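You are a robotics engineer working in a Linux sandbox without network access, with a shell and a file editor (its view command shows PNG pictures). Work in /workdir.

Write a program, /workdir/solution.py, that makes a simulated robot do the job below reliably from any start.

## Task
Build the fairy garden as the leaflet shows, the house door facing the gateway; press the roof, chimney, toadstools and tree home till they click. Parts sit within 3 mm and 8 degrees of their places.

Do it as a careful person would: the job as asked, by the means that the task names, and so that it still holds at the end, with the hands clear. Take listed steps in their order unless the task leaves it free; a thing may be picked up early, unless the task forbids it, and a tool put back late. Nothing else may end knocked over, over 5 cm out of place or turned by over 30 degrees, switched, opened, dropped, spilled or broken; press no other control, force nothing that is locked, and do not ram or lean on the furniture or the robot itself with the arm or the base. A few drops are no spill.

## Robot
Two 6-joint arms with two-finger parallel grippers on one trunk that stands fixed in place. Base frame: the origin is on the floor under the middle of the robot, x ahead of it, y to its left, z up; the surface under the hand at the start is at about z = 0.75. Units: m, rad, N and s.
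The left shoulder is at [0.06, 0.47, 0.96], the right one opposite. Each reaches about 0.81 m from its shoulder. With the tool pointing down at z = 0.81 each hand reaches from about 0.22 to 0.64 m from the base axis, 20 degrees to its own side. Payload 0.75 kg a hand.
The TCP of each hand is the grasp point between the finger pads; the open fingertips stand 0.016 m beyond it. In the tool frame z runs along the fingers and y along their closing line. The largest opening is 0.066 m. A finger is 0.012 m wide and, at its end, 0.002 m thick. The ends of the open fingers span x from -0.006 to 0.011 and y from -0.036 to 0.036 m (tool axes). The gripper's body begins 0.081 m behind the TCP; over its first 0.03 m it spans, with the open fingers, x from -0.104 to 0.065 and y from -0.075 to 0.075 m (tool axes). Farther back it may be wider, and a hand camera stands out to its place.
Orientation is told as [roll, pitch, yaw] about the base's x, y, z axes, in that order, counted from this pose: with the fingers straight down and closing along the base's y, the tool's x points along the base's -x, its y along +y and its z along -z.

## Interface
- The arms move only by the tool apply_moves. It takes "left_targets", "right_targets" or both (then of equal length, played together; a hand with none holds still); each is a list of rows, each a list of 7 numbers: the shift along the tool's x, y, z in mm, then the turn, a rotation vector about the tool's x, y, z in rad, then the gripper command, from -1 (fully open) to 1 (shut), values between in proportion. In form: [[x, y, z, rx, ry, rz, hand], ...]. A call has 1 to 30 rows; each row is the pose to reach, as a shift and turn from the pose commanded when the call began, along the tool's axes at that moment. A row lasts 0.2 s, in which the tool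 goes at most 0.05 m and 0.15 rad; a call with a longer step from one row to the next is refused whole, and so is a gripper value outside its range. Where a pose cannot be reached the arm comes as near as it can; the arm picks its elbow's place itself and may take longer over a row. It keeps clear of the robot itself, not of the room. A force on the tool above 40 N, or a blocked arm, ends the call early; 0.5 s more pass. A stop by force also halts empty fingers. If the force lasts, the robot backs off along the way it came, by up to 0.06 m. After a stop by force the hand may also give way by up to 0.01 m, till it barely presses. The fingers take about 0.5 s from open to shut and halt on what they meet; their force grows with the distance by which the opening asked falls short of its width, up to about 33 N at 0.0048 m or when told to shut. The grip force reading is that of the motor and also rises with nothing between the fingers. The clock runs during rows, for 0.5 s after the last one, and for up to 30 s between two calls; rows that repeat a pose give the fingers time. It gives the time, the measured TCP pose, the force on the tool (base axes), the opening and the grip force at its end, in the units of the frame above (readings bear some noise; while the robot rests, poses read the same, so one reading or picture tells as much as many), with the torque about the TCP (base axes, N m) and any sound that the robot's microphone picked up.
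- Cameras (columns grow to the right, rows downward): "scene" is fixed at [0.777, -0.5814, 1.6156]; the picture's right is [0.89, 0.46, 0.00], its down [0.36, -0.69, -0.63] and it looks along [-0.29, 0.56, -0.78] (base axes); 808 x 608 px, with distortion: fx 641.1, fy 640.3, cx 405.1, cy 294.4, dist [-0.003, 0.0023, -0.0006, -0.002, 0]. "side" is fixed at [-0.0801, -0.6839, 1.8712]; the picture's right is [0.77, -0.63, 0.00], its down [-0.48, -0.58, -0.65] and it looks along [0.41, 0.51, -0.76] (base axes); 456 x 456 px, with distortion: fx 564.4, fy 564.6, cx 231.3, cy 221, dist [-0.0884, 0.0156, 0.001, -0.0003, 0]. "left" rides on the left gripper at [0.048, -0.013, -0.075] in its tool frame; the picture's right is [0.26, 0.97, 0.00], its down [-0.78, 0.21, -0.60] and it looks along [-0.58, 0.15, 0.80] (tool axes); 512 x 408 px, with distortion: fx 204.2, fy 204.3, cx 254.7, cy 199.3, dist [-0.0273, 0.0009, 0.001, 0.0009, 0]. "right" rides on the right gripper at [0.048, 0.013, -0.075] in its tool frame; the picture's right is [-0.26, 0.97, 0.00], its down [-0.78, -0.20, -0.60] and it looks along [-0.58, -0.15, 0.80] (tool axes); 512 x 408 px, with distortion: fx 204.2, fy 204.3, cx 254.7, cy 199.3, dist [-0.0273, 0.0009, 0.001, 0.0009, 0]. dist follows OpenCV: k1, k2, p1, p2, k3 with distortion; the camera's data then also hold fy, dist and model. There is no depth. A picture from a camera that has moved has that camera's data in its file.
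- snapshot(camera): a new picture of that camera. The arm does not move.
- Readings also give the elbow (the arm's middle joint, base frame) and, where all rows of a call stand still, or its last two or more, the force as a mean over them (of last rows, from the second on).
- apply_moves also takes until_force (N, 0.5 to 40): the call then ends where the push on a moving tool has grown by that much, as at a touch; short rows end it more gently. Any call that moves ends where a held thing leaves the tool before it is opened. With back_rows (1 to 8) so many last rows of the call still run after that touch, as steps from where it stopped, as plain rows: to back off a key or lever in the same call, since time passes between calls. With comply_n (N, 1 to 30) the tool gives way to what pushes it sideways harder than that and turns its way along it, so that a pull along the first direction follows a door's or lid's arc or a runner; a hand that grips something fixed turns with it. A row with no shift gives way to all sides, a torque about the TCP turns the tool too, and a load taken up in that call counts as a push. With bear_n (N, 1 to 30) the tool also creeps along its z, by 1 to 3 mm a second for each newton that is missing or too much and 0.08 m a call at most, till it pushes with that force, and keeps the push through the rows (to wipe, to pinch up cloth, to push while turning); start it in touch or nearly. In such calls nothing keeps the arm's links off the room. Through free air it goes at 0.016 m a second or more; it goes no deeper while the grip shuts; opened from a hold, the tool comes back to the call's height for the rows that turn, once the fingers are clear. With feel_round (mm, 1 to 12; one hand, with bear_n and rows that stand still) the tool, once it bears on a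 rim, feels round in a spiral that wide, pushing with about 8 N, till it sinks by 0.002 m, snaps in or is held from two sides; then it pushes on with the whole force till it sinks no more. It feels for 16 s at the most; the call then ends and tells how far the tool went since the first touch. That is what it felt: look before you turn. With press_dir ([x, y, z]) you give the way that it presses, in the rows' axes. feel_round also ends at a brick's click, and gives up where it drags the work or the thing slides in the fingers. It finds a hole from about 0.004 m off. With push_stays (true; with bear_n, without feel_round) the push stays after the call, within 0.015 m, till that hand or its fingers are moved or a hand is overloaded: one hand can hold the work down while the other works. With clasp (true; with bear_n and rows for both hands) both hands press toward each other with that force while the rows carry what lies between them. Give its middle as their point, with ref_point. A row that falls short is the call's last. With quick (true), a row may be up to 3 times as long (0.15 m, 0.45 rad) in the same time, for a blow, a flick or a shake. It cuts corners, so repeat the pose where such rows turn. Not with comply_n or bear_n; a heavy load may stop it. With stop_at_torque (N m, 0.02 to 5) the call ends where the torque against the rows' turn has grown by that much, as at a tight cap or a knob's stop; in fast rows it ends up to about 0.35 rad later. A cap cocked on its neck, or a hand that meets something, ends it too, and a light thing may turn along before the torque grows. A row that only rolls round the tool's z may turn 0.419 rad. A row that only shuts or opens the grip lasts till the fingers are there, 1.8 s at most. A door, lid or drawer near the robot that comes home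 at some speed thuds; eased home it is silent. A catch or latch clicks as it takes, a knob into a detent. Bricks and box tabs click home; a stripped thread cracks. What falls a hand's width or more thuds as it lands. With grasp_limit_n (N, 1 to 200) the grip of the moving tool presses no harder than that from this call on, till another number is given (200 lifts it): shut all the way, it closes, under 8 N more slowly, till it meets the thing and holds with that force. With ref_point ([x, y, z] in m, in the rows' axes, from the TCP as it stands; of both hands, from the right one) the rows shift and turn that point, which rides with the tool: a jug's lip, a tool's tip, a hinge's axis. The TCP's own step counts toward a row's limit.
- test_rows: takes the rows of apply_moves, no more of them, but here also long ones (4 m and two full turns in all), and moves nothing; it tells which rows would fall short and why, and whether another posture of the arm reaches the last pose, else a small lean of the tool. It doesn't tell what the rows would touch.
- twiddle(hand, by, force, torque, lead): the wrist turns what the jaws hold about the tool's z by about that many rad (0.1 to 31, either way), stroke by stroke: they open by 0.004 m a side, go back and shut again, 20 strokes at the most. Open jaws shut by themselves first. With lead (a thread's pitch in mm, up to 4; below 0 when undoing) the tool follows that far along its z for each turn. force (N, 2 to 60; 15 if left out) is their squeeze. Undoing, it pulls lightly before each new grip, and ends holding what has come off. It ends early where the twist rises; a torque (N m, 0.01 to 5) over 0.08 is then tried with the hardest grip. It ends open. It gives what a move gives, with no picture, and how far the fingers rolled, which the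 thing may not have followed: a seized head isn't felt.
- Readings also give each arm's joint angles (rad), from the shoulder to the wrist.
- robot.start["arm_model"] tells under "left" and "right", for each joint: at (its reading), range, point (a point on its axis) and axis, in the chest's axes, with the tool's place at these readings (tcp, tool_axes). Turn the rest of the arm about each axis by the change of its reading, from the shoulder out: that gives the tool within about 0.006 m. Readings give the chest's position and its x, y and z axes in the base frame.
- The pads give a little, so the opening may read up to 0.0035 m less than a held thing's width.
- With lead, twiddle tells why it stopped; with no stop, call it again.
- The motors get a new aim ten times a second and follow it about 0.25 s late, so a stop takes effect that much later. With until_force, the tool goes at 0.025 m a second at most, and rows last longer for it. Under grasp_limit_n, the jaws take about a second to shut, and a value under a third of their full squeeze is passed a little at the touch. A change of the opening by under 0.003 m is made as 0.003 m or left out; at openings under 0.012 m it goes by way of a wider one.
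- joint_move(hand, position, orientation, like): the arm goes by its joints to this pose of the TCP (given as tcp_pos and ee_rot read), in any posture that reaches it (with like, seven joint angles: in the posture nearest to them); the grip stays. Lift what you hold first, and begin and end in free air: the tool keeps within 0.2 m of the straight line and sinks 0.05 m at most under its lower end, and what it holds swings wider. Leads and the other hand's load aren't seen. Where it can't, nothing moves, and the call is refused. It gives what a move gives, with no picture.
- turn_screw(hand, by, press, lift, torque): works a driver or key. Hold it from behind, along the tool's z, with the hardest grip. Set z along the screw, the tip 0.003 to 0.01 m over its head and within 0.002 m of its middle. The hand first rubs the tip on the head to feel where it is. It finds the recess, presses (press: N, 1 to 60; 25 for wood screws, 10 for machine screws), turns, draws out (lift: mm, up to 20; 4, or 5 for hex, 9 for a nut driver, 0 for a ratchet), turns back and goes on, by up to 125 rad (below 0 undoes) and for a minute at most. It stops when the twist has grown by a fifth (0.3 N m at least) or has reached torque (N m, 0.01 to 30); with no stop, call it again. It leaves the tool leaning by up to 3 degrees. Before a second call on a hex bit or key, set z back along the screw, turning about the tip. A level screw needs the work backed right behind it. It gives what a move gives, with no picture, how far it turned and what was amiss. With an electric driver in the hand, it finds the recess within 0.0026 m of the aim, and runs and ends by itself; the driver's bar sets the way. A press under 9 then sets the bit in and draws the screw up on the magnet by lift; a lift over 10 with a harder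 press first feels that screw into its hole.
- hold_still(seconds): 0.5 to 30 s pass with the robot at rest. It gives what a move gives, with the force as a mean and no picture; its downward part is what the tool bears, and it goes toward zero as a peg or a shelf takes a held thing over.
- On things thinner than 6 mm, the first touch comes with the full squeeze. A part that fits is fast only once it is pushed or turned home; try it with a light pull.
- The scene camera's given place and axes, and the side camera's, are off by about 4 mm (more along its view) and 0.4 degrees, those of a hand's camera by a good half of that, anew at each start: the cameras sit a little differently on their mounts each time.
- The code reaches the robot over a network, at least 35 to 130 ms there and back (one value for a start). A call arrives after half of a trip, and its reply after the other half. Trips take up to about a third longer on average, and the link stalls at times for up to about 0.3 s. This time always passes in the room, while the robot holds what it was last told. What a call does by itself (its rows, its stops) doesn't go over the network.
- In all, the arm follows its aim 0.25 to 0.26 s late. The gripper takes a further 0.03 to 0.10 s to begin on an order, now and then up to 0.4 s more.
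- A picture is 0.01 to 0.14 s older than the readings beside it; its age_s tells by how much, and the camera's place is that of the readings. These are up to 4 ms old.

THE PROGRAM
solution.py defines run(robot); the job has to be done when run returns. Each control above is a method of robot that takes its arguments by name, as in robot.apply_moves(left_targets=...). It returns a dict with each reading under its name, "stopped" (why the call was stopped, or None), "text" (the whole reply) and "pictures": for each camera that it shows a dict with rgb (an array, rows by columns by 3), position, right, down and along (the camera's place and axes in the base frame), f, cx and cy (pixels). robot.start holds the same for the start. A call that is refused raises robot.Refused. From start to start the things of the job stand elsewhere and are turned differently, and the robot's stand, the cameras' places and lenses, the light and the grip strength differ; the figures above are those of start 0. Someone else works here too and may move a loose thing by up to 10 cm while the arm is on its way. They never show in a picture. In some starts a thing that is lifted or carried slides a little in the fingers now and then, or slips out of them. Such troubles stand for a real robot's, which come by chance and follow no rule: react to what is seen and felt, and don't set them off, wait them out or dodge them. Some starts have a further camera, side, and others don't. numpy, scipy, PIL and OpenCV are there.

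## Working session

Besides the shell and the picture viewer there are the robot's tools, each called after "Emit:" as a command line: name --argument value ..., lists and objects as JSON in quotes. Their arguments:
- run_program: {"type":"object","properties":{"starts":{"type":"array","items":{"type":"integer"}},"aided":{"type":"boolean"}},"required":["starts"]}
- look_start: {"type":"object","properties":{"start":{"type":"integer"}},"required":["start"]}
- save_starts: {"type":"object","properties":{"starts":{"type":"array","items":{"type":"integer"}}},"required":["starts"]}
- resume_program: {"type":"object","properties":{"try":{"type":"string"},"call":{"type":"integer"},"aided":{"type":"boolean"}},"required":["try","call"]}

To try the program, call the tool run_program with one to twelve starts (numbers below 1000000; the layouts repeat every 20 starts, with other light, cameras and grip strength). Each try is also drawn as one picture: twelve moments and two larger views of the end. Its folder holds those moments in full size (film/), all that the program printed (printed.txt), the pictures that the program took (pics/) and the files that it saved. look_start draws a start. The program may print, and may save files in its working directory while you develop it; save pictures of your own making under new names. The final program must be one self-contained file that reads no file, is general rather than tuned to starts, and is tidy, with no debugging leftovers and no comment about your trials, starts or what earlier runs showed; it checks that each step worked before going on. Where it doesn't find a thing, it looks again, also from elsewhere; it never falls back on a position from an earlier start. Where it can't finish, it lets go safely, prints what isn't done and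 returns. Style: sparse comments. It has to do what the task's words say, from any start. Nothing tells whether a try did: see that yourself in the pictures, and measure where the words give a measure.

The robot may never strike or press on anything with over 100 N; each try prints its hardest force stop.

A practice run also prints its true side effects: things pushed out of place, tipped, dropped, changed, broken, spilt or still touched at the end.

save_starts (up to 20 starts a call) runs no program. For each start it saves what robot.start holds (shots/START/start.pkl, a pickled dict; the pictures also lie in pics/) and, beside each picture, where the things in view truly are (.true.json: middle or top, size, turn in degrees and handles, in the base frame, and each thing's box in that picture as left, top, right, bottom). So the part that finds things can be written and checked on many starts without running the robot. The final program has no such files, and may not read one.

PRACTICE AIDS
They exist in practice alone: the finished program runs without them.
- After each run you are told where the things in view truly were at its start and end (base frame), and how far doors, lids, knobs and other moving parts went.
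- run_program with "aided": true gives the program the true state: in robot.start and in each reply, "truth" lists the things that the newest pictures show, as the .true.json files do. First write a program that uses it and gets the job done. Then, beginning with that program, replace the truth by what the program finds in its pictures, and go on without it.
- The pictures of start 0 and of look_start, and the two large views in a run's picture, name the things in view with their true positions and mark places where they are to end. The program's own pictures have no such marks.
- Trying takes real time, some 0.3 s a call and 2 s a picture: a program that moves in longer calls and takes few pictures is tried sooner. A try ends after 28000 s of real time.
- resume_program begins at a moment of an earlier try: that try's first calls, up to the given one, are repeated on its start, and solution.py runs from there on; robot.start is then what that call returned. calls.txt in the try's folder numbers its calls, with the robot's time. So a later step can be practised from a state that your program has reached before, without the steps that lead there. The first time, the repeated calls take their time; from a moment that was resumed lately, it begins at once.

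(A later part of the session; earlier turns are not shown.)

```bash
cd /workdir && cat src/c_view.py
```

```text
# ---------------------------------------------------------------- pictures

def camera_pose(picture):
    left, _, right = np.linalg.svd(np.column_stack([picture["right"], picture["down"], picture["along"]]))
    return frame(left @ right, picture["position"])


def screened(eye, points, screens):
    """Which points one of the placed shapes hides from the eye."""
    hidden, sight = np.zeros(len(points), bool), unit(points - eye)
    for shape, pose in screens:
        near = norm(np.cross(place(pose, shape.middle)[0] - eye, sight)) < shape.radius + 0.002
        if near.any():
            local = place(inverse(pose), np.vstack([points[near], eye]))
            hidden[near] |= shape.crossed(local[:-1], local[-1] - local[:-1], near=0.02, far=0.9, margin=0.0008)
    return hidden


class View:
    """A picture, the pose of its camera and the things that may hide others in it."""

    def __init__(self, picture, pose, screens=()):
        self.image = picture["rgb"].astype(np.float32)
        self.focal = np.array([picture["f"], picture.get("fy", picture["f"])])
        self.centre = np.array([picture["cx"], picture["cy"]])
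        self.dist = np.array(picture.get("dist", np.zeros(5)), float)
        self.pose, self.screens = pose, list(screens)

    @property
    def eye(self):
        return self.pose[:3, 3]

    def move(self, pose, riding=0):
        """Sets the camera's pose; so many of the screens ride with it."""
        self.screens[:riding] = [(shape, pose @ inverse(self.pose) @ spot) for shape, spot in self.screens[:riding]]
        self.pose = pose

    def project(self, points):
        local = (points - self.eye) @ self.pose[:3, :3]
        depth = np.maximum(local[..., 2], 1e-4)
        x, y = np.clip(local[..., 0] / depth, -2, 2), np.clip(local[..., 1] / depth, -2, 2)
        k1, k2, p1, p2, k3 = self.dist
        r = np.minimum(x * x + y * y, 3)
        gain = 1 + r * (k1 + r * (k2 + r * k3))
        return self.centre + self.focal * np.stack([x * gain + 2 * p1 * x * y + p2 * (r + 2 * x * x),
                                                    y * gain + 2 * p2 * x * y + p1 * (r + 2 * y * y)], -1)

    def inside(self, pixels, border=3):
        return np.all((pixels > border) & (pixels < np.array(self.image.shape[1::-1]) - 1 - border), -1)

    def outline(self, shape, pose, others=(), most=260):
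        """Pixels on the shape's visible edges, their normals, their motion under a twist, kinds and silhouette flags."""
        points, along, out, kind, outer = shape.outline(place(inverse(pose), self.eye)[0], 2 / self.focal[0], most)
        points = place(pose, points)
        pixels = self.project(points)
        slopes = (self.project(points[:, None] + np.eye(3) * 1e-5) - pixels[:, None]) / 1e-5
        normals = unit(np.einsum("ni,nij->nj", along @ pose[:3, :3].T, slopes))[:, ::-1] * (1, -1)
        normals *= np.where(np.einsum("ni,nij,nj->n", out @ pose[:3, :3].T, slopes, normals) < 0, -1, 1)[:, None]
        slopes = slopes.transpose(0, 2, 1)
        flow = np.concatenate([slopes, np.cross((points - pose[:3, 3])[:, None], slopes)], 2)
        keep = self.inside(pixels)
        keep[keep] = ~screened(self.eye, points[keep], [*self.screens, *others])
        return [a[keep] for a in (pixels, normals, flow, kind, outer)]

    def sample(self, pixels, image=None):
        pixels = pixels.astype(np.float32)
        return cv2.remap(self.image if image is None else image, pixels[..., 0], pixels[..., 1], cv2.INTER_CUBIC,
                         borderMode=cv2.BORDER_REPLICATE)

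    @cached_property
    def ridges(self):
        """Edge strength times the cosine and sine of twice the edge's direction, blurred a little."""
        smooth = cv2.GaussianBlur(self.image, (0, 0), 0.8)
        light = cv2.blur(smooth, (5, 5)).mean(2) + 12
        gx, gy = (cv2.Sobel(smooth, -1, *order, scale=0.25) for order in ((1, 0), (0, 1)))
        pair = np.dstack([(gx * gx - gy * gy).sum(2), 2 * (gx * gy).sum(2)])
        return cv2.GaussianBlur(pair / (norm(pair) + (0.2 * light) ** 2)[..., None], (0, 0), 1.0)

    def read(self, image, pixels):
        column, row = (np.clip(pixels[..., k] + 0.5, 0, image.shape[1 - k] - 1).astype(int) for k in range(2))
        return image[row, column]

    def match(self, pixels, normals):
        """How well edges with these normals show at the pixels."""
        double = np.c_[normals[:, 0] ** 2 - normals[:, 1] ** 2, 2 * normals[:, 0] * normals[:, 1]]
        return np.sum(self.read(self.ridges, pixels) * double, (-1, -2)) / max(len(normals), 20)

    def ground(self, pixels, z):
        """The points at this height that the pixels show."""
        matrix = np.array([[self.focal[0], 0, self.centre[0]], [0, self.focal[1], self.centre[1]], [0, 0, 1]])
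        flat = cv2.undistortPoints(np.reshape(pixels, (-1, 1, 2)).astype(float), matrix, self.dist)[:, 0]
        rays = np.c_[flat, np.ones(len(flat))] @ self.pose[:3, :3].T
        return self.eye + rays * (z - self.pose[2, 3]) / np.minimum(rays[:, 2:], -1e-3)

    def edges(self, pixels, normals, kind, reach):
        """Offsets and strengths of the edges that each normal crosses."""
        steps = np.arange(-reach - 1.5, reach + 1.6, 0.5)
        lines = pixels[:, None] + normals[:, None] * steps[:, None]
        side = normals[:, None, ::-1] * (1, -1)
        colour = sum(self.sample(lines + side * k) for k in (-0.8, 0, 0.8)) / 3
        change = colour[:, 4:] + colour[:, 3:-1] - colour[:, 1:-3] - colour[:, :-4]
        wide = cv2.blur(colour, (9, 1))[:, 2:-2] + 12
        size = np.where((kind == DARK)[:, None], change.mean(2),
                        np.where((kind == GREEN)[:, None], change[..., 0] - change[..., 1],
                                 norm(change - 0.5 * wide * (change.sum(2) / wide.sum(2))[..., None])))
        before, middle, after = size[:, :-2], size[:, 1:-1], size[:, 2:]
        peak = (middle > before) & (middle >= after) & (middle > 0)
        offsets = steps[3:-3] + peak * 0.25 * (after - before) / np.maximum(2 * middle - before - after, 1e-6)
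        return offsets, peak * middle / wide.mean(2)[:, 1:-1]


class Fit:
    def __init__(self, pose, score, count, info, surprise):
        self.pose, self.score, self.count, self.info, self.surprise = pose, score, count, info, surprise


def track(shape, start, basis, views, others=(), reach=3.0, guess=None):
    """Fits the shape's edges to the views; the pose stays start + basis @ x, with a unit normal prior on x.

    Blur swells or shrinks a silhouette, so each view adds one such unknown to x."""
    x = np.r_[np.zeros(basis.shape[1]) if guess is None else guess, np.zeros(len(views))]
    basis = np.c_[basis, np.zeros((6, len(views)))]
    for widths in ((reach, reach * 0.7, reach * 0.5), (1.3, 1.0, 0.8), (0.7, 0.7)):
        pose, found = twisted(start, basis @ x), []
        for view, own in zip(views, np.eye(len(x))[-len(views):]):
            pixels, normals, flow, kind, outer = view.outline(shape, pose, others)
            if len(pixels) > 3:
                weight, swell = np.where(outer | (kind != ANY), 1, 0.6), np.outer(0.3 * outer, own)
                found.append([np.einsum("nj,njk->nk", normals, flow), swell, weight, weight * min(1, 5 / len(pixels) ** 0.6),
                              *view.edges(pixels + normals * (swell @ x)[:, None], normals, kind, np.ceil(2 * widths[0]))])
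        if not found:
            return Fit(start, 0.0, 0, np.zeros((6, 6)), 0.0)
        motion, swell, worth, weight, offsets, strength = map(np.concatenate, zip(*found))
        slope, base, rows = motion @ basis + swell, x.copy(), np.arange(len(motion))
        for width in widths:
            miss = offsets - (slope @ (x - base))[:, None]
            pull = strength ** 2 / (strength + 0.1) * np.exp(-0.5 * (miss / width) ** 2)
            best = pull.argmax(1)
            belief = pull[rows, best] / (pull[rows, best] + 0.08)
            trust = weight * belief / max(0.25, 0.25 * width ** 2)
            x += np.linalg.solve(slope.T * trust @ slope + np.eye(len(x)), slope.T @ (trust * miss[rows, best]) - x)
    return Fit(twisted(start, basis @ x), belief @ worth / worth.sum(), len(rows), motion.T * trust @ motion, norm(x))


def seek(shape, start, basis, views, others=(), tries=700):
    """Tracks from a start that may be far off, after a random search that narrows down on the best matches."""
    random = np.random.default_rng(0)
    size = basis.shape[1]
    centre, leaders = np.zeros(size), np.zeros((1, size))
    for width in (1.2, 0.4, 0.15, 0.06):
        trials = leaders[random.integers(len(leaders), size=tries)] + width * random.normal(size=(tries, size))
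        score = -0.004 * np.sum(trials ** 2, 1)
        for view in views:
            pixels, normals, flow, _, _ = view.outline(shape, twisted(start, basis @ centre), others, 110)
            score += view.match(pixels + np.moveaxis(flow @ basis @ (trials - centre).T, 2, 0), normals) / len(views)
        leaders = trials[np.argsort(-score)[:12]]
        centre = leaders[0]
    return track(shape, start, basis, views, others, guess=centre)
```

```bash
cd /workdir && cat src/d_kit.py
```

```text
# ---------------------------------------------------------------- the gripper (mm, tool axes)

TIP, PAD, OPEN = 15 * MM, 2.5 * MM, 66 * MM
# sections of a finger, with y counted from its pad
FINGER_CUTS = [((-3, 8.5), (0.3, 2), 15), ((-9.5, 13), (1.8, 14.5), -10), ((-21, 26), (3.6, 26), -48), ((-22, 26), (4, 29), -72)]
BODY_BOXES = [((-30, 28), (-75, 75), (-102, -72)), ((28, 63), (-24, 24), (-100, -72)), ((-116, -60), (-25, 25), (-137, -93)),
              ((-60, -30), (-20, 20), (-135, -108)), ((-32, 32), (-32, 32), (-215, -100))]
FINGER = Shape([np.vstack([box(xs, ys, [z]) for xs, ys, z in FINGER_CUTS])], plain=False, extra=[np.zeros((0, 17))])
BODY = Shape([box(*sides) for sides in BODY_BOXES])


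def gripper_points():
    """Points over the gripper, the body's with some slack, and which way each moves as the fingers open."""
    finger = np.vstack([slab(*FINGER_CUTS[k:k + 2], step) for k, step in enumerate((7, 14, 22))])
    roomy = [np.add(sides, (-3, 3)) for sides in BODY_BOXES]
    body = np.vstack([slab((xs, ys, zs[0]), (xs, ys, zs[1]), 22) for xs, ys, zs in roomy])
    sides = np.repeat([0.5, -0.5, 0], [len(finger), len(finger), len(body)])
    return np.vstack([finger, finger * (1, -1, 1), body]) * MM, np.outer(sides, Y)


SKIN, SKIN_SIDE = gripper_points()


def skin(opening):
    return SKIN + SKIN_SIDE * np.asarray(opening)[..., None, None]


# ---------------------------------------------------------------- the kit (mm; the saucer's frame is on the table)

LAWN, CHAMFER = 30, 1.5
PEG_HOLES = {"tall stalk": (42, 70), "short stalk": (82, 32), "tree": (-86, 12)}
SOCKETS = {"house": polygon(32.6, 32, (-25, 58)), "round stone": polygon(12.6, 20, (-25, 2)),
           "square stone": polygon(16.45, 4, (-22, -34), np.pi / 4), "flower pot": polygon(11.75, 20, (45, -27)),
           "three-sided stone": polygon(17.7, 3, (0, -66), np.pi / 2)}
FENCE_PLACES = [frame(about(Z, a + np.pi / 2), about(Z, a) @ X * 101 * MM) for a in np.radians([-48, -13, -138])]
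GATE_PLACE = frame(pos=(2 * MM, -97 * MM, 0))


def hole_marks(centre, radius, top):
    return np.vstack([marks(polygon(radius, 12, centre), top - CHAMFER, DARK, -1, 1),
                      marks(polygon(radius + CHAMFER, 12, centre), top, DARK, 1, -1)])


def saucer_shape():
    posts = [place(pose, np.outer((-half, half), X * MM))[:, :2] / MM
             for pose, half in [*product(FENCE_PLACES, [18]), (GATE_PLACE, 25)]]
    return Shape([lathe((104, 0), (126, 24), (126, LAWN - 2))], plain=False, extra=[
        *(hole_marks(centre, 3.8, LAWN) for centre in PEG_HOLES.values()),
        *(hole_marks(centre, 2.85, LAWN) for centre in np.vstack(posts)),
        *(marks(outline, LAWN - CHAMFER, DARK, -1, -0.3) for outline in SOCKETS.values()),
        marks(polygon(120, 96), LAWN, GREEN, -1, 0), marks(polygon(119.6, 96), 34.4, GREEN, 1, 0)])


def house_wall(degrees, z):
    """Points on the house's wall, counted round from the door, and the wall's normals."""
    out = about(Z, np.radians(degrees)) @ -Y
    return out * np.interp(z, (14.7, 52), (27.8, 19.8))[:, None] + np.outer(z, Z), out + 0.2 * Z


def house_shape():
    door = np.array([(-19, 15), (19, 15), (19, 37), (16, 40), (8, 41), (-8, 41), (-16, 40), (-19, 37)])
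    windows = [polygon(1, 10) * (13.5, 5.5) + (side * 62.5, 34) for side in (-1, 1)]
    return Shape([lathe((32, 0), (32, 11.5), (31, 14.6), sides=32), lathe((27.8, 14.6), (19.8, 52), (18.8, 54), sides=32)],
                 [marks(polygon(3.55, 14), 54, DARK), painted(*house_wall(*door.T))[1:],
                  *(painted(*house_wall(*window.T)) for window in windows)])


def peg(radius, length, centre=(0, 0)):
    return lathe((radius - 0.9, 0), (radius, 1.3), (radius, length), sides=12, centre=centre)


def stalk_shape(top):
    return Shape([peg(3.4, 8.5), lathe((7.4, 8.5), (7.4, top)), lathe((2.4, top), (2.4, top + 4.5), (1.6, top + 5.7), sides=12)])


def fence_shape():
    pickets = [np.vstack([box((x - 3.9, x + 3.9), (-2.25, 2.25), (7.5, 32.5)), box([x], (-2.25, 2.25), [36.3])])
               for x in (-20.4, -6.8, 6.8, 20.4)]
    return Shape([*pickets, *(box((-24.8, 24.8), (-2.9, 2.9), zs) for zs in ((7.5, 12), (25.5, 27.5))),
                  peg(2.4, 7.5, (-18, 0)), peg(2.4, 7.5, (18, 0))])


def gateway_shape():
    return Shape([box((-33.7, 33.7), (-3.9, 3.9), (58.8, 72)), peg(2.4, 8.3, (-25, 0)), peg(2.4, 8.3, (25, 0)),
                  *(box((x - 3.9, x + 3.9), (-3.5, 3.5), (8.3, 58.8)) for x in (-25, 25))])


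def pinch(height, width, bites, yaw=0.0, side=0.0, tilts=range(-125, 126, 5)):
    """Grasps that close level across an upright part: tool pose, width, bite."""
    centre = frame(about(Z, np.radians(yaw)), np.array([0, side, height]) * MM)
    return [(centre @ pointing(np.zeros(3), 0, np.radians(tilt)) @ frame(pos=(-PAD, 0, bite * MM - TIP)), width * MM, bite)
            for tilt, bite in product(tilts, bites)]


def lengthwise(length, bite):
    return [(frame(about(X, side * np.pi / 2), Z * length * MM / 2) @ tool, width, bite - 20)
            for side in (-1, 1) for tool, width, _ in pinch(0, length, [bite], tilts=[0])]


def resting(shape, tilt, spin=0):
    rot = about(X, np.radians(tilt)) @ about(Z, np.radians(spin))
    corners = shape.corners @ rot.T
    return frame(rot, -np.r_[(rot @ shape.middle)[:2], corners[:, 2].min()])


# colours as seen beside the table: log brightness, log red to green, log blue to green
GREY, BLUE, ROSE, CREAM, WHITE = (0.01, -0.1, 0.18), (-0.01, -0.3, 0.36), (0.1, 0.14, 0.21), (0.2, -0.06, 0.06), (0.03, -0.14, 0.24)
RED, ORANGE, BRICK, BROWN, WOOD = (-0.5, 0.73, 0.08), (-0.15, 0.2, -0.33), (-0.35, 0.39, -0.42), (-0.7, 0.25, -0.15), (-0.15, 0.17, -0.3)
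GLOSSY_WOOD, BEIGE, GRASS = (0, 0.11, -0.16), (-0.2, 0.02, -0.18), (-0.4, -0.4, -0.39)
PINK, TEAL, YELLOW, LEAF = (-0.3, 0.4, 0.5), (-0.9, -0.6, 0.3), (-0.3, 0.1, -0.8), (-0.9, -0.25, -0.3)


class Kind:
    """A sort of part. Its grasps repeat turns times round its axis; if even, those turns leave it the same."""

    def __init__(self, shape, colours, rests, grasps=(), turns=24, even=True):
        self.shape, self.colours, self.even = shape, np.array(colours), even
        self.rests = [resting(shape, *np.atleast_1d(rest)) for rest in rests]
        self.turns = frame(about(Z, np.arange(turns) * 2 * np.pi / turns))
        self.round, self.offered = even and turns > 4, grasps

    def period(self, pose):
        """The turn about the vertical after which the part looks the same; 0 if it always does."""
        if abs(pose[2, 2]) < 0.99 or not self.even:
            return 2 * np.pi
        return 0 if self.round else 2 * np.pi / len(self.turns)

    @cached_property
    def grasps(self):
        """Tool poses (turn, variant), widths, and costs; none that would press another spot of the part."""
        def fits(tool, width, _):
            points = place(tool, skin(width + 4 * MM))
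            return np.all(self.shape.depth(points[norm(points - self.shape.middle) < self.shape.radius]) < 0)

        tools, widths, bites = map(np.array, zip(*(grasp for grasp in self.offered if fits(*grasp))))
        return self.turns[:, None] @ tools, widths, 0.08 * (bites.max() - bites)


def stone(outline, colour, spin, grasps, turns):
    shape = Shape([np.vstack([level(outline, 0), level(outline, 16), level(outline * 0.92, 17)])])
    return Kind(shape, [colour], [0, (90, spin)], grasps, turns)


def rack_shape(*standing):
    holes = [marks(polygon(radius, 12, (x, -45)), 20, DARK) for x, radius in ((-95, 2.9), (-45, 3.8), (5, 3.8), (75, 3.8))]
    return Shape([box((-115, 115), (-85, 85), (0, 20)), *standing], holes)


SAUCER = saucer_shape()
ROUND_STONE = stone(polygon(12, 24), GREY, 0, pinch(13, 24, (2, 4)), 24)
SQUARE_STONE = stone(polygon(15.5, 4, phase=np.pi / 4), BLUE, 0, pinch(13, 22, (2, 4)), 4)
THREE_STONE = stone(polygon(16.4, 3, phase=np.pi / 2), ROSE, 0,
                    pinch(13, 24.6, (2, 4), 0, 4.1) + pinch(13, 24.6, (2, 4), 180, 4.1), 3)
HOUSE = Kind(house_shape(), [CREAM, WHITE, TEAL, BEIGE], [0], pinch(40, 46, (6,)), 36, even=False)
ROOF = Kind(Shape([peg(3.4, 7), lathe((28.7, 7), (29, 15.6), (8, 36.7), sides=28)], [marks(polygon(3, 12), 36.7, DARK)]),
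            [RED], [0, 15], pinch(11.5, 58, (4, 6)))
CHIMNEY = Kind(Shape([peg(2.4, 7.8), lathe((5.9, 7.8), (5.9, 21.7)), lathe((7.4, 21.7), (7.4, 26.7))]),
               [BRICK], [84, 180], pinch(24, 14.8, (3, 5)) + lengthwise(26.7, 4))
TALL_STALK, SHORT_STALK = (
    Kind(stalk_shape(top), [CREAM], [90], pinch(top - 8, 14.8, (3, 5)) + pinch(top * 0.6, 14.8, (3, 5)) + lengthwise(top + 5.7, 4.5))
    for top in (48.8, 30.8))
RED_CAP = Kind(Shape([lathe((19.8, 0), (20, 7), (17, 13.2), (10.7, 17.6), (3, 20), sides=24)]),
               [RED], [0, 180], pinch(4, 40, (2, 3)))
ORANGE_CAP = Kind(Shape([lathe((14.8, 0), (14.8, 6.8), (12.3, 11), (8.1, 14.8), (2.3, 16.2))]),
                  [ORANGE], [0, 180], pinch(4, 29.6, (2, 3)))
POT = Kind(Shape([lathe((9.2, 0), (14.5, 20.8)), lathe((16, 20.8), (15.6, 27.2))]),
           [TEAL, YELLOW, LEAF], [0, 72], pinch(24, 32, (5, 8)))
TREE = Kind(Shape([peg(3.4, 8.5), lathe((6.4, 8.5), (5.7, 57)),
                   lathe(*((18.8 * np.sin(a), 73.2 - 18.2 * np.cos(a)) for a in np.linspace(0.3, np.pi - 0.3, 7)), sides=14)]),
            [PINK, BROWN], [80], [grasp for height in (24, 32, 40) for grasp in pinch(height, 12, (4, 6))])
FENCE = Kind(fence_shape(), [WHITE], [90], pinch(27, 5.6, (5, 8)), 2)
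GATEWAY = Kind(gateway_shape(), [BROWN], [90, -90], pinch(65, 7.8, (5, 8)), 2, even=False)
BLOCK = Kind(Shape([box((-20, 20), (-20, 20), (0, 16))], [marks(polygon(3.8, 12), 16, DARK)]), [WOOD], [0], turns=4)
LEAFLET = Shape([np.vstack([box((0, 135), (-210, 210), [0]), box([135], (-210, 210), [265])])])
# where the fences and the gateway stand in the rack
RACKED = {name: frame(about(Z, -np.pi / 2), np.array([x, 40, 12]) * MM)
          for name, x in (("fence 1", -85), ("fence 2", -40), ("fence 3", 5), ("gateway", 50))}
RACK = rack_shape()
FULL_RACK = rack_shape(*(place(spot, piece) / MM for name, spot in RACKED.items()
                         for piece in (GATEWAY if name == "gateway" else FENCE).shape.pieces))


def seat(x, y, z, yaw=0.0):
    return frame(about(Z, yaw), np.array([x, y, z]) * MM)


def socket(name, yaw=0.0):
    return seat(*SOCKETS[name].mean(0), LAWN - 9, yaw)


# the leaflet's steps: name, kind, what it sits on, its place there, how deep it goes in (mm), whether it clicks
STEPS = [("round stone", ROUND_STONE, "saucer", socket("round stone"), 9, False),
         ("square stone", SQUARE_STONE, "saucer", socket("square stone"), 9, False),
         ("three-sided stone", THREE_STONE, "saucer", socket("three-sided stone"), 9, False),
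         ("house", HOUSE, "saucer", socket("house", np.radians(4)), 9, False),
         ("roof", ROOF, "house", seat(0, 0, 47), 7, True),
         ("chimney", CHIMNEY, "roof", seat(0, 0, 29), 7.8, True),
         ("tall stalk", TALL_STALK, "saucer", seat(*PEG_HOLES["tall stalk"], LAWN - 8.5), 8.5, True),
         ("short stalk", SHORT_STALK, "saucer", seat(*PEG_HOLES["short stalk"], LAWN - 8.5), 8.5, True),
         ("red cap", RED_CAP, "tall stalk", seat(0, 0, 48.8), 5.7, True),
         ("orange cap", ORANGE_CAP, "short stalk", seat(0, 0, 30.8), 5.7, True),
         ("flower pot", POT, "saucer", socket("flower pot"), 9, False),
         ("tree", TREE, "saucer", seat(*PEG_HOLES["tree"], LAWN - 8.5), 8.5, True),
         *((f"fence {k + 1}", FENCE, "saucer", spot @ seat(0, 0, LAWN - 7.5), 7.5, False) for k, spot in enumerate(FENCE_PLACES)),
         ("gateway", GATEWAY, "saucer", GATE_PLACE @ seat(0, 0, LAWN - 8.3), 8.3, False)]
```

```bash
cd /workdir && cat src/e_arm.py src/f_room.py
```

```text
# ---------------------------------------------------------------- arms

SAG = np.array([0, 2.7, 3.3, 12, 3, 0]) / 1000
PLAY = np.array([4.5, 11.5, 8, 3, 3, 3]) / 1000
STIFFNESS = np.array([72, 230, 235, 37, 68, 11])
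# one standard deviation of the joints' zero, their give under gravity, and the camera's mounting
FLAWS = np.r_[0.03, 0.01, 0.01, 0.05, 0.03, 0.05, 1e-5, 0.001, 0.001, 0.004, 0.004, 0.003, [0.002] * 3, [0.004] * 3]


class Mishap(Exception):
    """A step didn't go as planned."""


class Arm:
    """One arm: keeps track of the commanded pose, and makes up for the joints' zero, sag and friction."""

    def __init__(self, robot, hand):
        self.robot, self.hand = robot, hand
        self.flaws, self.bias, self.way, self.grip = np.zeros(len(FLAWS)), np.zeros(6), np.zeros(6), -1.0
        self.note(robot.start)
        self.command = forward(hand, self.q)
        self.mount = inverse(self.command) @ camera_pose(robot.start["pictures"][hand])

    def note(self, reply):
        hand, self.reply = self.hand, reply
        q = np.delete(reply[hand + "_joint angles"], 2) * ((-1, 1, 1, -1, 1, -1) if hand == "left" else 1)
        rot = Rotation.from_euler("xyz", reply[hand + "_ee_rot"]).as_matrix()
        weight = np.array([3.5] * 3 + [0.6] * 3)
        slope = jacobian(hand, q) * weight[:, None]
        off = gap(forward(hand, q), frame(rot @ DOWN, reply[hand + "_tcp_pos"])) * weight
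        self.q = q + np.linalg.solve(slope.T @ slope + np.eye(6), slope.T @ off)
        self.width, self.force = reply[hand + "_width"], np.array(reply[hand + "_wrist_force"])

    def error(self, q, flaws=None):
        flaws, bias = (self.flaws, self.bias) if flaws is None else (flaws, 0)
        return bias + flaws[:6] + flaws[6:12] * weight_load(self.hand, q)

    def camera(self, q, flaws=None):
        mount = twisted(self.mount, (self.flaws if flaws is None else flaws)[12:])
        return forward(self.hand, q + self.error(q, flaws)) @ mount

    def correct(self, change):
        """Takes note that, about here, the tool truly is at change @ pose."""
        slope = jacobian(self.hand, self.joints)
        self.bias = self.bias + np.linalg.solve(slope, gap(self.pose, change @ self.pose))

    @property
    def joints(self):
        return self.q + self.error(self.q)

    @property
    def pose(self):
        return forward(self.hand, self.joints)

    def send(self, poses, **options):
        if not np.all(np.isfinite(poses)):
            raise Mishap("out of reach")
        steps = inverse(self.command) @ np.asarray(poses)
        rows = np.column_stack([steps[:, :3, 3] / MM, rotvec(steps[:, :3, :3]), np.full(len(steps), self.grip)])
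        try:
            reply = self.robot.apply_moves(**{self.hand + "_targets": rows.tolist()}, **options)
        except self.robot.Refused as refusal:
            raise Mishap(str(refusal)) from refusal
        self.note(reply)
        self.command = forward(self.hand, self.q) if reply["stopped"] else poses[-1]
        if reply["stopped"]:
            raise Mishap(reply["stopped"])

    def order(self, q):
        return forward(self.hand, q - SAG * weight_load(self.hand, q) + PLAY * self.way)

    def follow(self, path, learn=0.6, ease=(0.5, 0.8, 0.94, 1), forces=np.zeros((1, 3))):
        """Moves through these true joint angles, leaning on with the forces, which are spread over the rows.

        In free air, learn tells how far the result corrects the command."""
        if not np.all(np.isfinite(path)):
            raise Mishap("out of reach")
        goals = np.vstack([self.q, path - self.error(path - self.error(path))])
        goals = np.vstack([goals[:-1], goals[-2] + np.outer(ease, goals[-1] - goals[-2])])
        give, poses = forces @ jacobian(self.hand, self.q)[:3] / STIFFNESS, []
        for k, (before, goal) in enumerate(zip(goals, goals[1:])):
            self.way = np.clip(self.way + (goal - before) / 0.0005, -1, 1)
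            poses.append(self.order(goal + give[min(k, len(give) - 1)]))
        for k in range(0, len(poses), 30):
            self.send(poses[k:k + 30])
        self.command = twisted(self.command, learn * gap(self.command, self.order(self.q)))

    def relax(self):
        """Stays put, and no longer leans on anything."""
        self.way = np.zeros(6)
        change = gap(self.command, self.order(self.q))
        count = int(norm(change[:3]) / 0.012) + 1
        self.send([twisted(self.command, change * (k + 1) / count) for k in range(count)])

    def between(self, start, end, speed=1.0):
        """Joint angles at an even pace from start to end."""
        if not np.all(np.isfinite(end)):
            raise Mishap("out of reach")
        ends = forward(self.hand, start + np.linspace(0, 1, 9)[:, None] * (end - start))
        steps = np.array([gap(a, b) for a, b in zip(ends, ends[1:])])
        count = int(8 * max(norm(steps[:, :3]).max() / 0.036, norm(steps[:, 3:]).max() / 0.115) / speed) + 1
        return start + np.arange(1, count + 1)[:, None] / count * (end - start)

    def line(self, start, end, step=0.025):
        change = gap(start, end)
        count = int(max(norm(change[:3]) / step, norm(change[3:]) / 0.1)) + 1
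        return solve(self.hand, np.array([twisted(start, change * (k + 1) / count) for k in range(count)]))

    def go(self, pose, step=0.025, **options):
        self.follow(self.line(self.pose, pose, step), **options)

    def swing(self, pose):
        self.follow(self.between(self.joints, solve(self.hand, pose)))

    def nudge(self, held, goal, **options):
        """A short, exact move of a frame that rides with the tool; joints are turned back only where that is needed."""
        now = self.pose @ held
        slope = jacobian(self.hand, self.joints)
        slope[:3] += np.cross(slope[3:].T, now[:3, 3] - self.pose[:3, 3]).T
        weight = np.array([1, 1, 0.4, 0.03, 0.03, 0.03]) / (0.3 * MM)
        slope, wanted = slope * weight[:, None], gap(now, goal) * weight
        best = (np.inf, None)
        for free in product((0, 1), repeat=6):
            part = slope * free
            change = np.linalg.solve(part.T @ part + np.eye(6) / 0.05 ** 2, part.T @ wanted)
            doubt = 0.2 * PLAY * (change * self.way < 0)
            best = min(best, (norm(part @ change - wanted) ** 2 + np.sum((slope * doubt) ** 2), change), key=lambda b: b[0])
        self.follow(self.joints + best[1][None], **{"ease": (0.6, 0.9, 1), **options})

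    def open(self, width):
        """Sets the opening that the next moves carry."""
        self.grip = float(np.clip(1 - 2 * width / OPEN, -1, 1))

    def fingers(self, width):
        self.open(width)
        self.send([self.command])

    def screens(self):
        pose = self.pose
        return [(FINGER, pose @ frame(np.diag([1.0, side, 1]), side * self.width / 2 * Y)) for side in (1, -1)] + [(BODY, pose)]


def camera_spread(view, pose, shift, turning):
    """A thing's apparent motion when the camera is that far off."""
    return spread(shift, turning, view.pose[:3, 3] - pose[:3, 3])


def calibrate(arms, sightings, marks):
    """Fits both arms' flaws and the landmarks' poses to sightings (hand, readings, landmark, camera in its frame, weight)."""
    count = len(FLAWS)

    def unpack(x):
        moves = x[2 * count:].reshape(-1, 3) * (0.01, 0.01, 0.05)
        return x[:2 * count].reshape(2, count) * FLAWS, np.array(
            [twisted(pose, np.r_[dx, dy, 0, 0, 0, yaw]) for pose, (dx, dy, yaw) in zip(marks, moves)])

    groups = [[np.array(column) for column in zip(*(s[1:] for s in sightings if s[0] == hand))] for hand in HANDS]

    def misfit(x):
        flaws, poses = unpack(x)
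        out = [x]
        for hand, flaw, group in zip(HANDS, flaws, groups):
            if group:
                q, mark, seen, weight = group
                off = seen @ inverse(arms[hand].camera(q, flaw)) @ poses[mark]
                out.append(np.einsum("nij,nj->ni", weight, np.c_[off[:, :3, 3], rotvec(off[:, :3, :3])]).ravel())
        return np.concatenate(out)

    start = np.concatenate([arms[hand].flaws / FLAWS for hand in HANDS] + [np.zeros(3 * len(marks))])
    result = least_squares(misfit, start, loss="soft_l1", f_scale=3, max_nfev=8)
    flaws, poses = unpack(result.x)
    for hand, flaw in zip(HANDS, flaws):
        arms[hand].flaws = flaw
    return list(poses), result.fun[len(start):]


def sighting_weight(view, fit):
    """Turns a landmark's misfit, in its own frame, into standard deviations."""
    slack = camera_spread(view, fit.pose, 0.0002, 0.001)
    info = fit.info + np.diag([1e2] * 3 + [1.0] * 3)
    return np.linalg.cholesky(np.linalg.inv(np.linalg.inv(info) + slack @ slack.T)).T @ np.kron(np.eye(2), fit.pose[:3, :3])


# ---------------------------------------------------------------- planning

ORIGIN, CELLS, MARGINS = np.array([0.0, -0.85]), (1000, 1600), np.array([1, 4, 9])
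FURNITURE = [box((0, 0.21), (-0.85, 0.75), [TABLE + 0.03]), box((0, 1), (0.6, 0.75), [2]), box((0.88, 1), (-0.85, 0.75), [2])]
# joint, sign, where it begins to be awkward, where it gives out
JOINT_LIMITS = np.array([(1, 1, 1.0, 1.17), (2, -1, -1.0, -0.52), (2, 1, 2.4, 2.75), (3, 1, 1.2, 2.4), (3, -1, 1.2, 2.4),
                         (4, -1, -0.75, -0.3), (4, 1, 1.95, 2.14), (5, 1, 1.7, 2.9), (5, -1, 1.7, 2.9)])
BLOCKED, BACK = 20.0, 0.04
PARKED = {hand: solve(hand, pointing([0.3, side * 0.36, 0.98], -side * 0.4, 0.1)) for hand, side in zip(HANDS, (1, -1))}


def strain(q):
    """How awkward a posture is; infinite where it can't be had."""
    joint, sign, soft, hard = JOINT_LIMITS.T
    share = np.nan_to_num((q[..., joint.astype(int)] * sign - soft) / (hard - soft), nan=2)
    return np.sum(np.where(share < 1, np.maximum(share, 0) ** 2, np.inf), -1)


def bulk(hand, q, opening, load=np.zeros((0, 3)), every=1):
    """Points over the forearm, the gripper and its load."""
    points, _, tool = links(hand, q)
    spine = points[..., 2:3, :] + np.linspace(0, 1, 8)[:, None] * (points[..., 3:4, :] - points[..., 2:3, :])
    return np.concatenate([place(tool, np.vstack([skin(opening)[::every], load])),
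                           *(spine + 0.033 * way for way in (X, -X, Y, -Y, -Z))], -2)


class Room:
    """Height maps in mm of convex solids, widened by each of the margins."""

    def __init__(self, solids):
        maps = [np.zeros(CELLS, np.uint8) for _ in MARGINS]
        for solid in sorted([*solids, *FURNITURE], key=lambda points: points[:, 2].max()):
            hull = cv2.convexHull(np.round((solid[:, :2] - ORIGIN) / MM).astype(np.int32)[:, ::-1].copy())
            top = int(np.clip(round((solid[:, 2].max() - TABLE) / MM), 0, 255))
            for heights, margin in zip(maps, MARGINS):
                cv2.fillConvexPoly(heights, hull, top)
                cv2.polylines(heights, [hull], True, top, int(2 * margin))
        self.maps = cv2.merge(maps)

    def sunk(self, points):
        """How many mm the points lie under the surface, for each margin."""
        row, column = (np.clip((points[..., k] - ORIGIN[k]) / MM + 0.5, 0, CELLS[k] - 1).astype(int) for k in range(2))
        return self.maps[row, column] - ((points[..., 2:] - TABLE) / MM).astype(np.float32)

    def crowding(self, tools, openings):
        care = np.clip(-SKIN[:, 2:] / 0.04, 0, 1) * MARGINS
        tight, near, far = (self.sunk(place(tools, skin(openings))) + care.astype(np.float32)).max(-2).T
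        return np.where(tight > 1, BLOCKED + tight, 0) + np.clip(near / 4, 0, 1) + 0.4 * np.clip(far / 4, 0, 1)


def opening_for(width):
    return np.minimum(width + 13 * MM, OPEN)


def backed(tools, by):
    return tools @ frame(pos=-by * Z)


def grasp_costs(hand, kind, pose, room):
    """For each grasp of a part at this pose, the cost of coming along the fingers and leaving upward, or the reverse."""
    grasps, widths, shallow = kind.grasps
    tools, costs = pose @ grasps, np.full(grasps.shape[:2], np.inf)
    turns, variants = np.nonzero((np.abs(tools[..., 2, 1]) < 0.3) & (tools[..., 2, 2] < -0.4))
    tools = tools[turns, variants]
    cost = np.max([strain(solve(hand, spot)) for spot in (tools, backed(tools, BACK), shifted(tools, 0.025 * Z))], 0)
    cost += 0.8 * np.arccos(np.clip(-tools[:, 2, 2], -1, 1)) ** 2 + 4 * np.abs(tools[:, 2, 1]) + shallow[variants] / 2
    able = np.flatnonzero(cost < np.inf)
    for chunk in np.array_split(able, len(able) // 200 + 1) if len(able) else ():
        cost[chunk] += room.crowding(tools[chunk], opening_for(widths[variants[chunk]]))
    costs[turns, variants] = cost
    return costs


class Move:
    """The best way for a hand to take a part from one pose to another, given the grasps' costs at both."""

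    def __init__(self, hand, kind, taking, leaving, goal):
        turns = np.broadcast_to(leaving.argmin(0) if kind.even else np.arange(len(taking))[:, None], taking.shape)
        total = taking + np.take_along_axis(leaving, turns, 0)
        best = np.unravel_index(total.argmin(), total.shape)
        self.hand, self.cost, self.grasp, self.width = hand, total[best], kind.grasps[0][best], kind.grasps[1][best[1]]
        self.goal = goal @ kind.turns[turns[best] - best[0]]


def raised(hand, q, by):
    """The tool that much higher, leaning outward as far as the reach demands."""
    _, axes, tool = links(hand, q)
    options = solve(hand, frame(about(axes[1], -np.arange(0, 0.7, 0.07)) @ tool[:3, :3], tool[:3, 3] + by * Z))
    able = options[strain(options) < max(1.5, strain(q) + 0.1)]
    return able[0] if len(able) else q - by / 0.5 * np.eye(6)[1]


def route(arm, goal, room, neighbour, load):
    """Joint angles that lead up, across and down to the goal, as low as keeps clear of the room and the other arm."""
    hand, best = arm.hand, (np.inf, None)
    ends = np.array([arm.joints, goal])
    lowest = bulk(hand, ends, arm.width, load)[..., 2].min(-1) - TABLE
    for detour, height in product(([], [PARKED[hand]]), (0, 0.05, 0.075, 0.1, 0.13, 0.17, 0.22)):
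        up, down = (raised(hand, q, height - low) if height > low + 0.005 else q for q, low in zip(ends, lowest))
        stops, legs, risk = [ends[0], up, *detour, down, goal], [], 0.0
        for k, (start, end) in enumerate(zip(stops, stops[1:])):
            if norm(end - start) > 1e-6:
                legs.append(arm.between(start, end))
                points = bulk(hand, np.linspace(start, end, 2 * len(legs[-1]) + 1)[1:], arm.width, load, 2)
                sunk = room.sunk(points).max(1)
                risk += np.clip(sunk[:, 2] + 15 if 0 < k < len(stops) - 2 else sunk[:, 0], 0, 20).sum()
                risk += np.sum(0.03 - np.minimum(neighbour.query(points[:, ::3], distance_upper_bound=0.03)[0].min(1), 0.03)) / MM
        path = np.vstack(legs or [goal])
        best = min(best, (risk + 0.3 * len(path), path), key=lambda option: option[0])
        if risk == 0:
            break
    return best[1]
```

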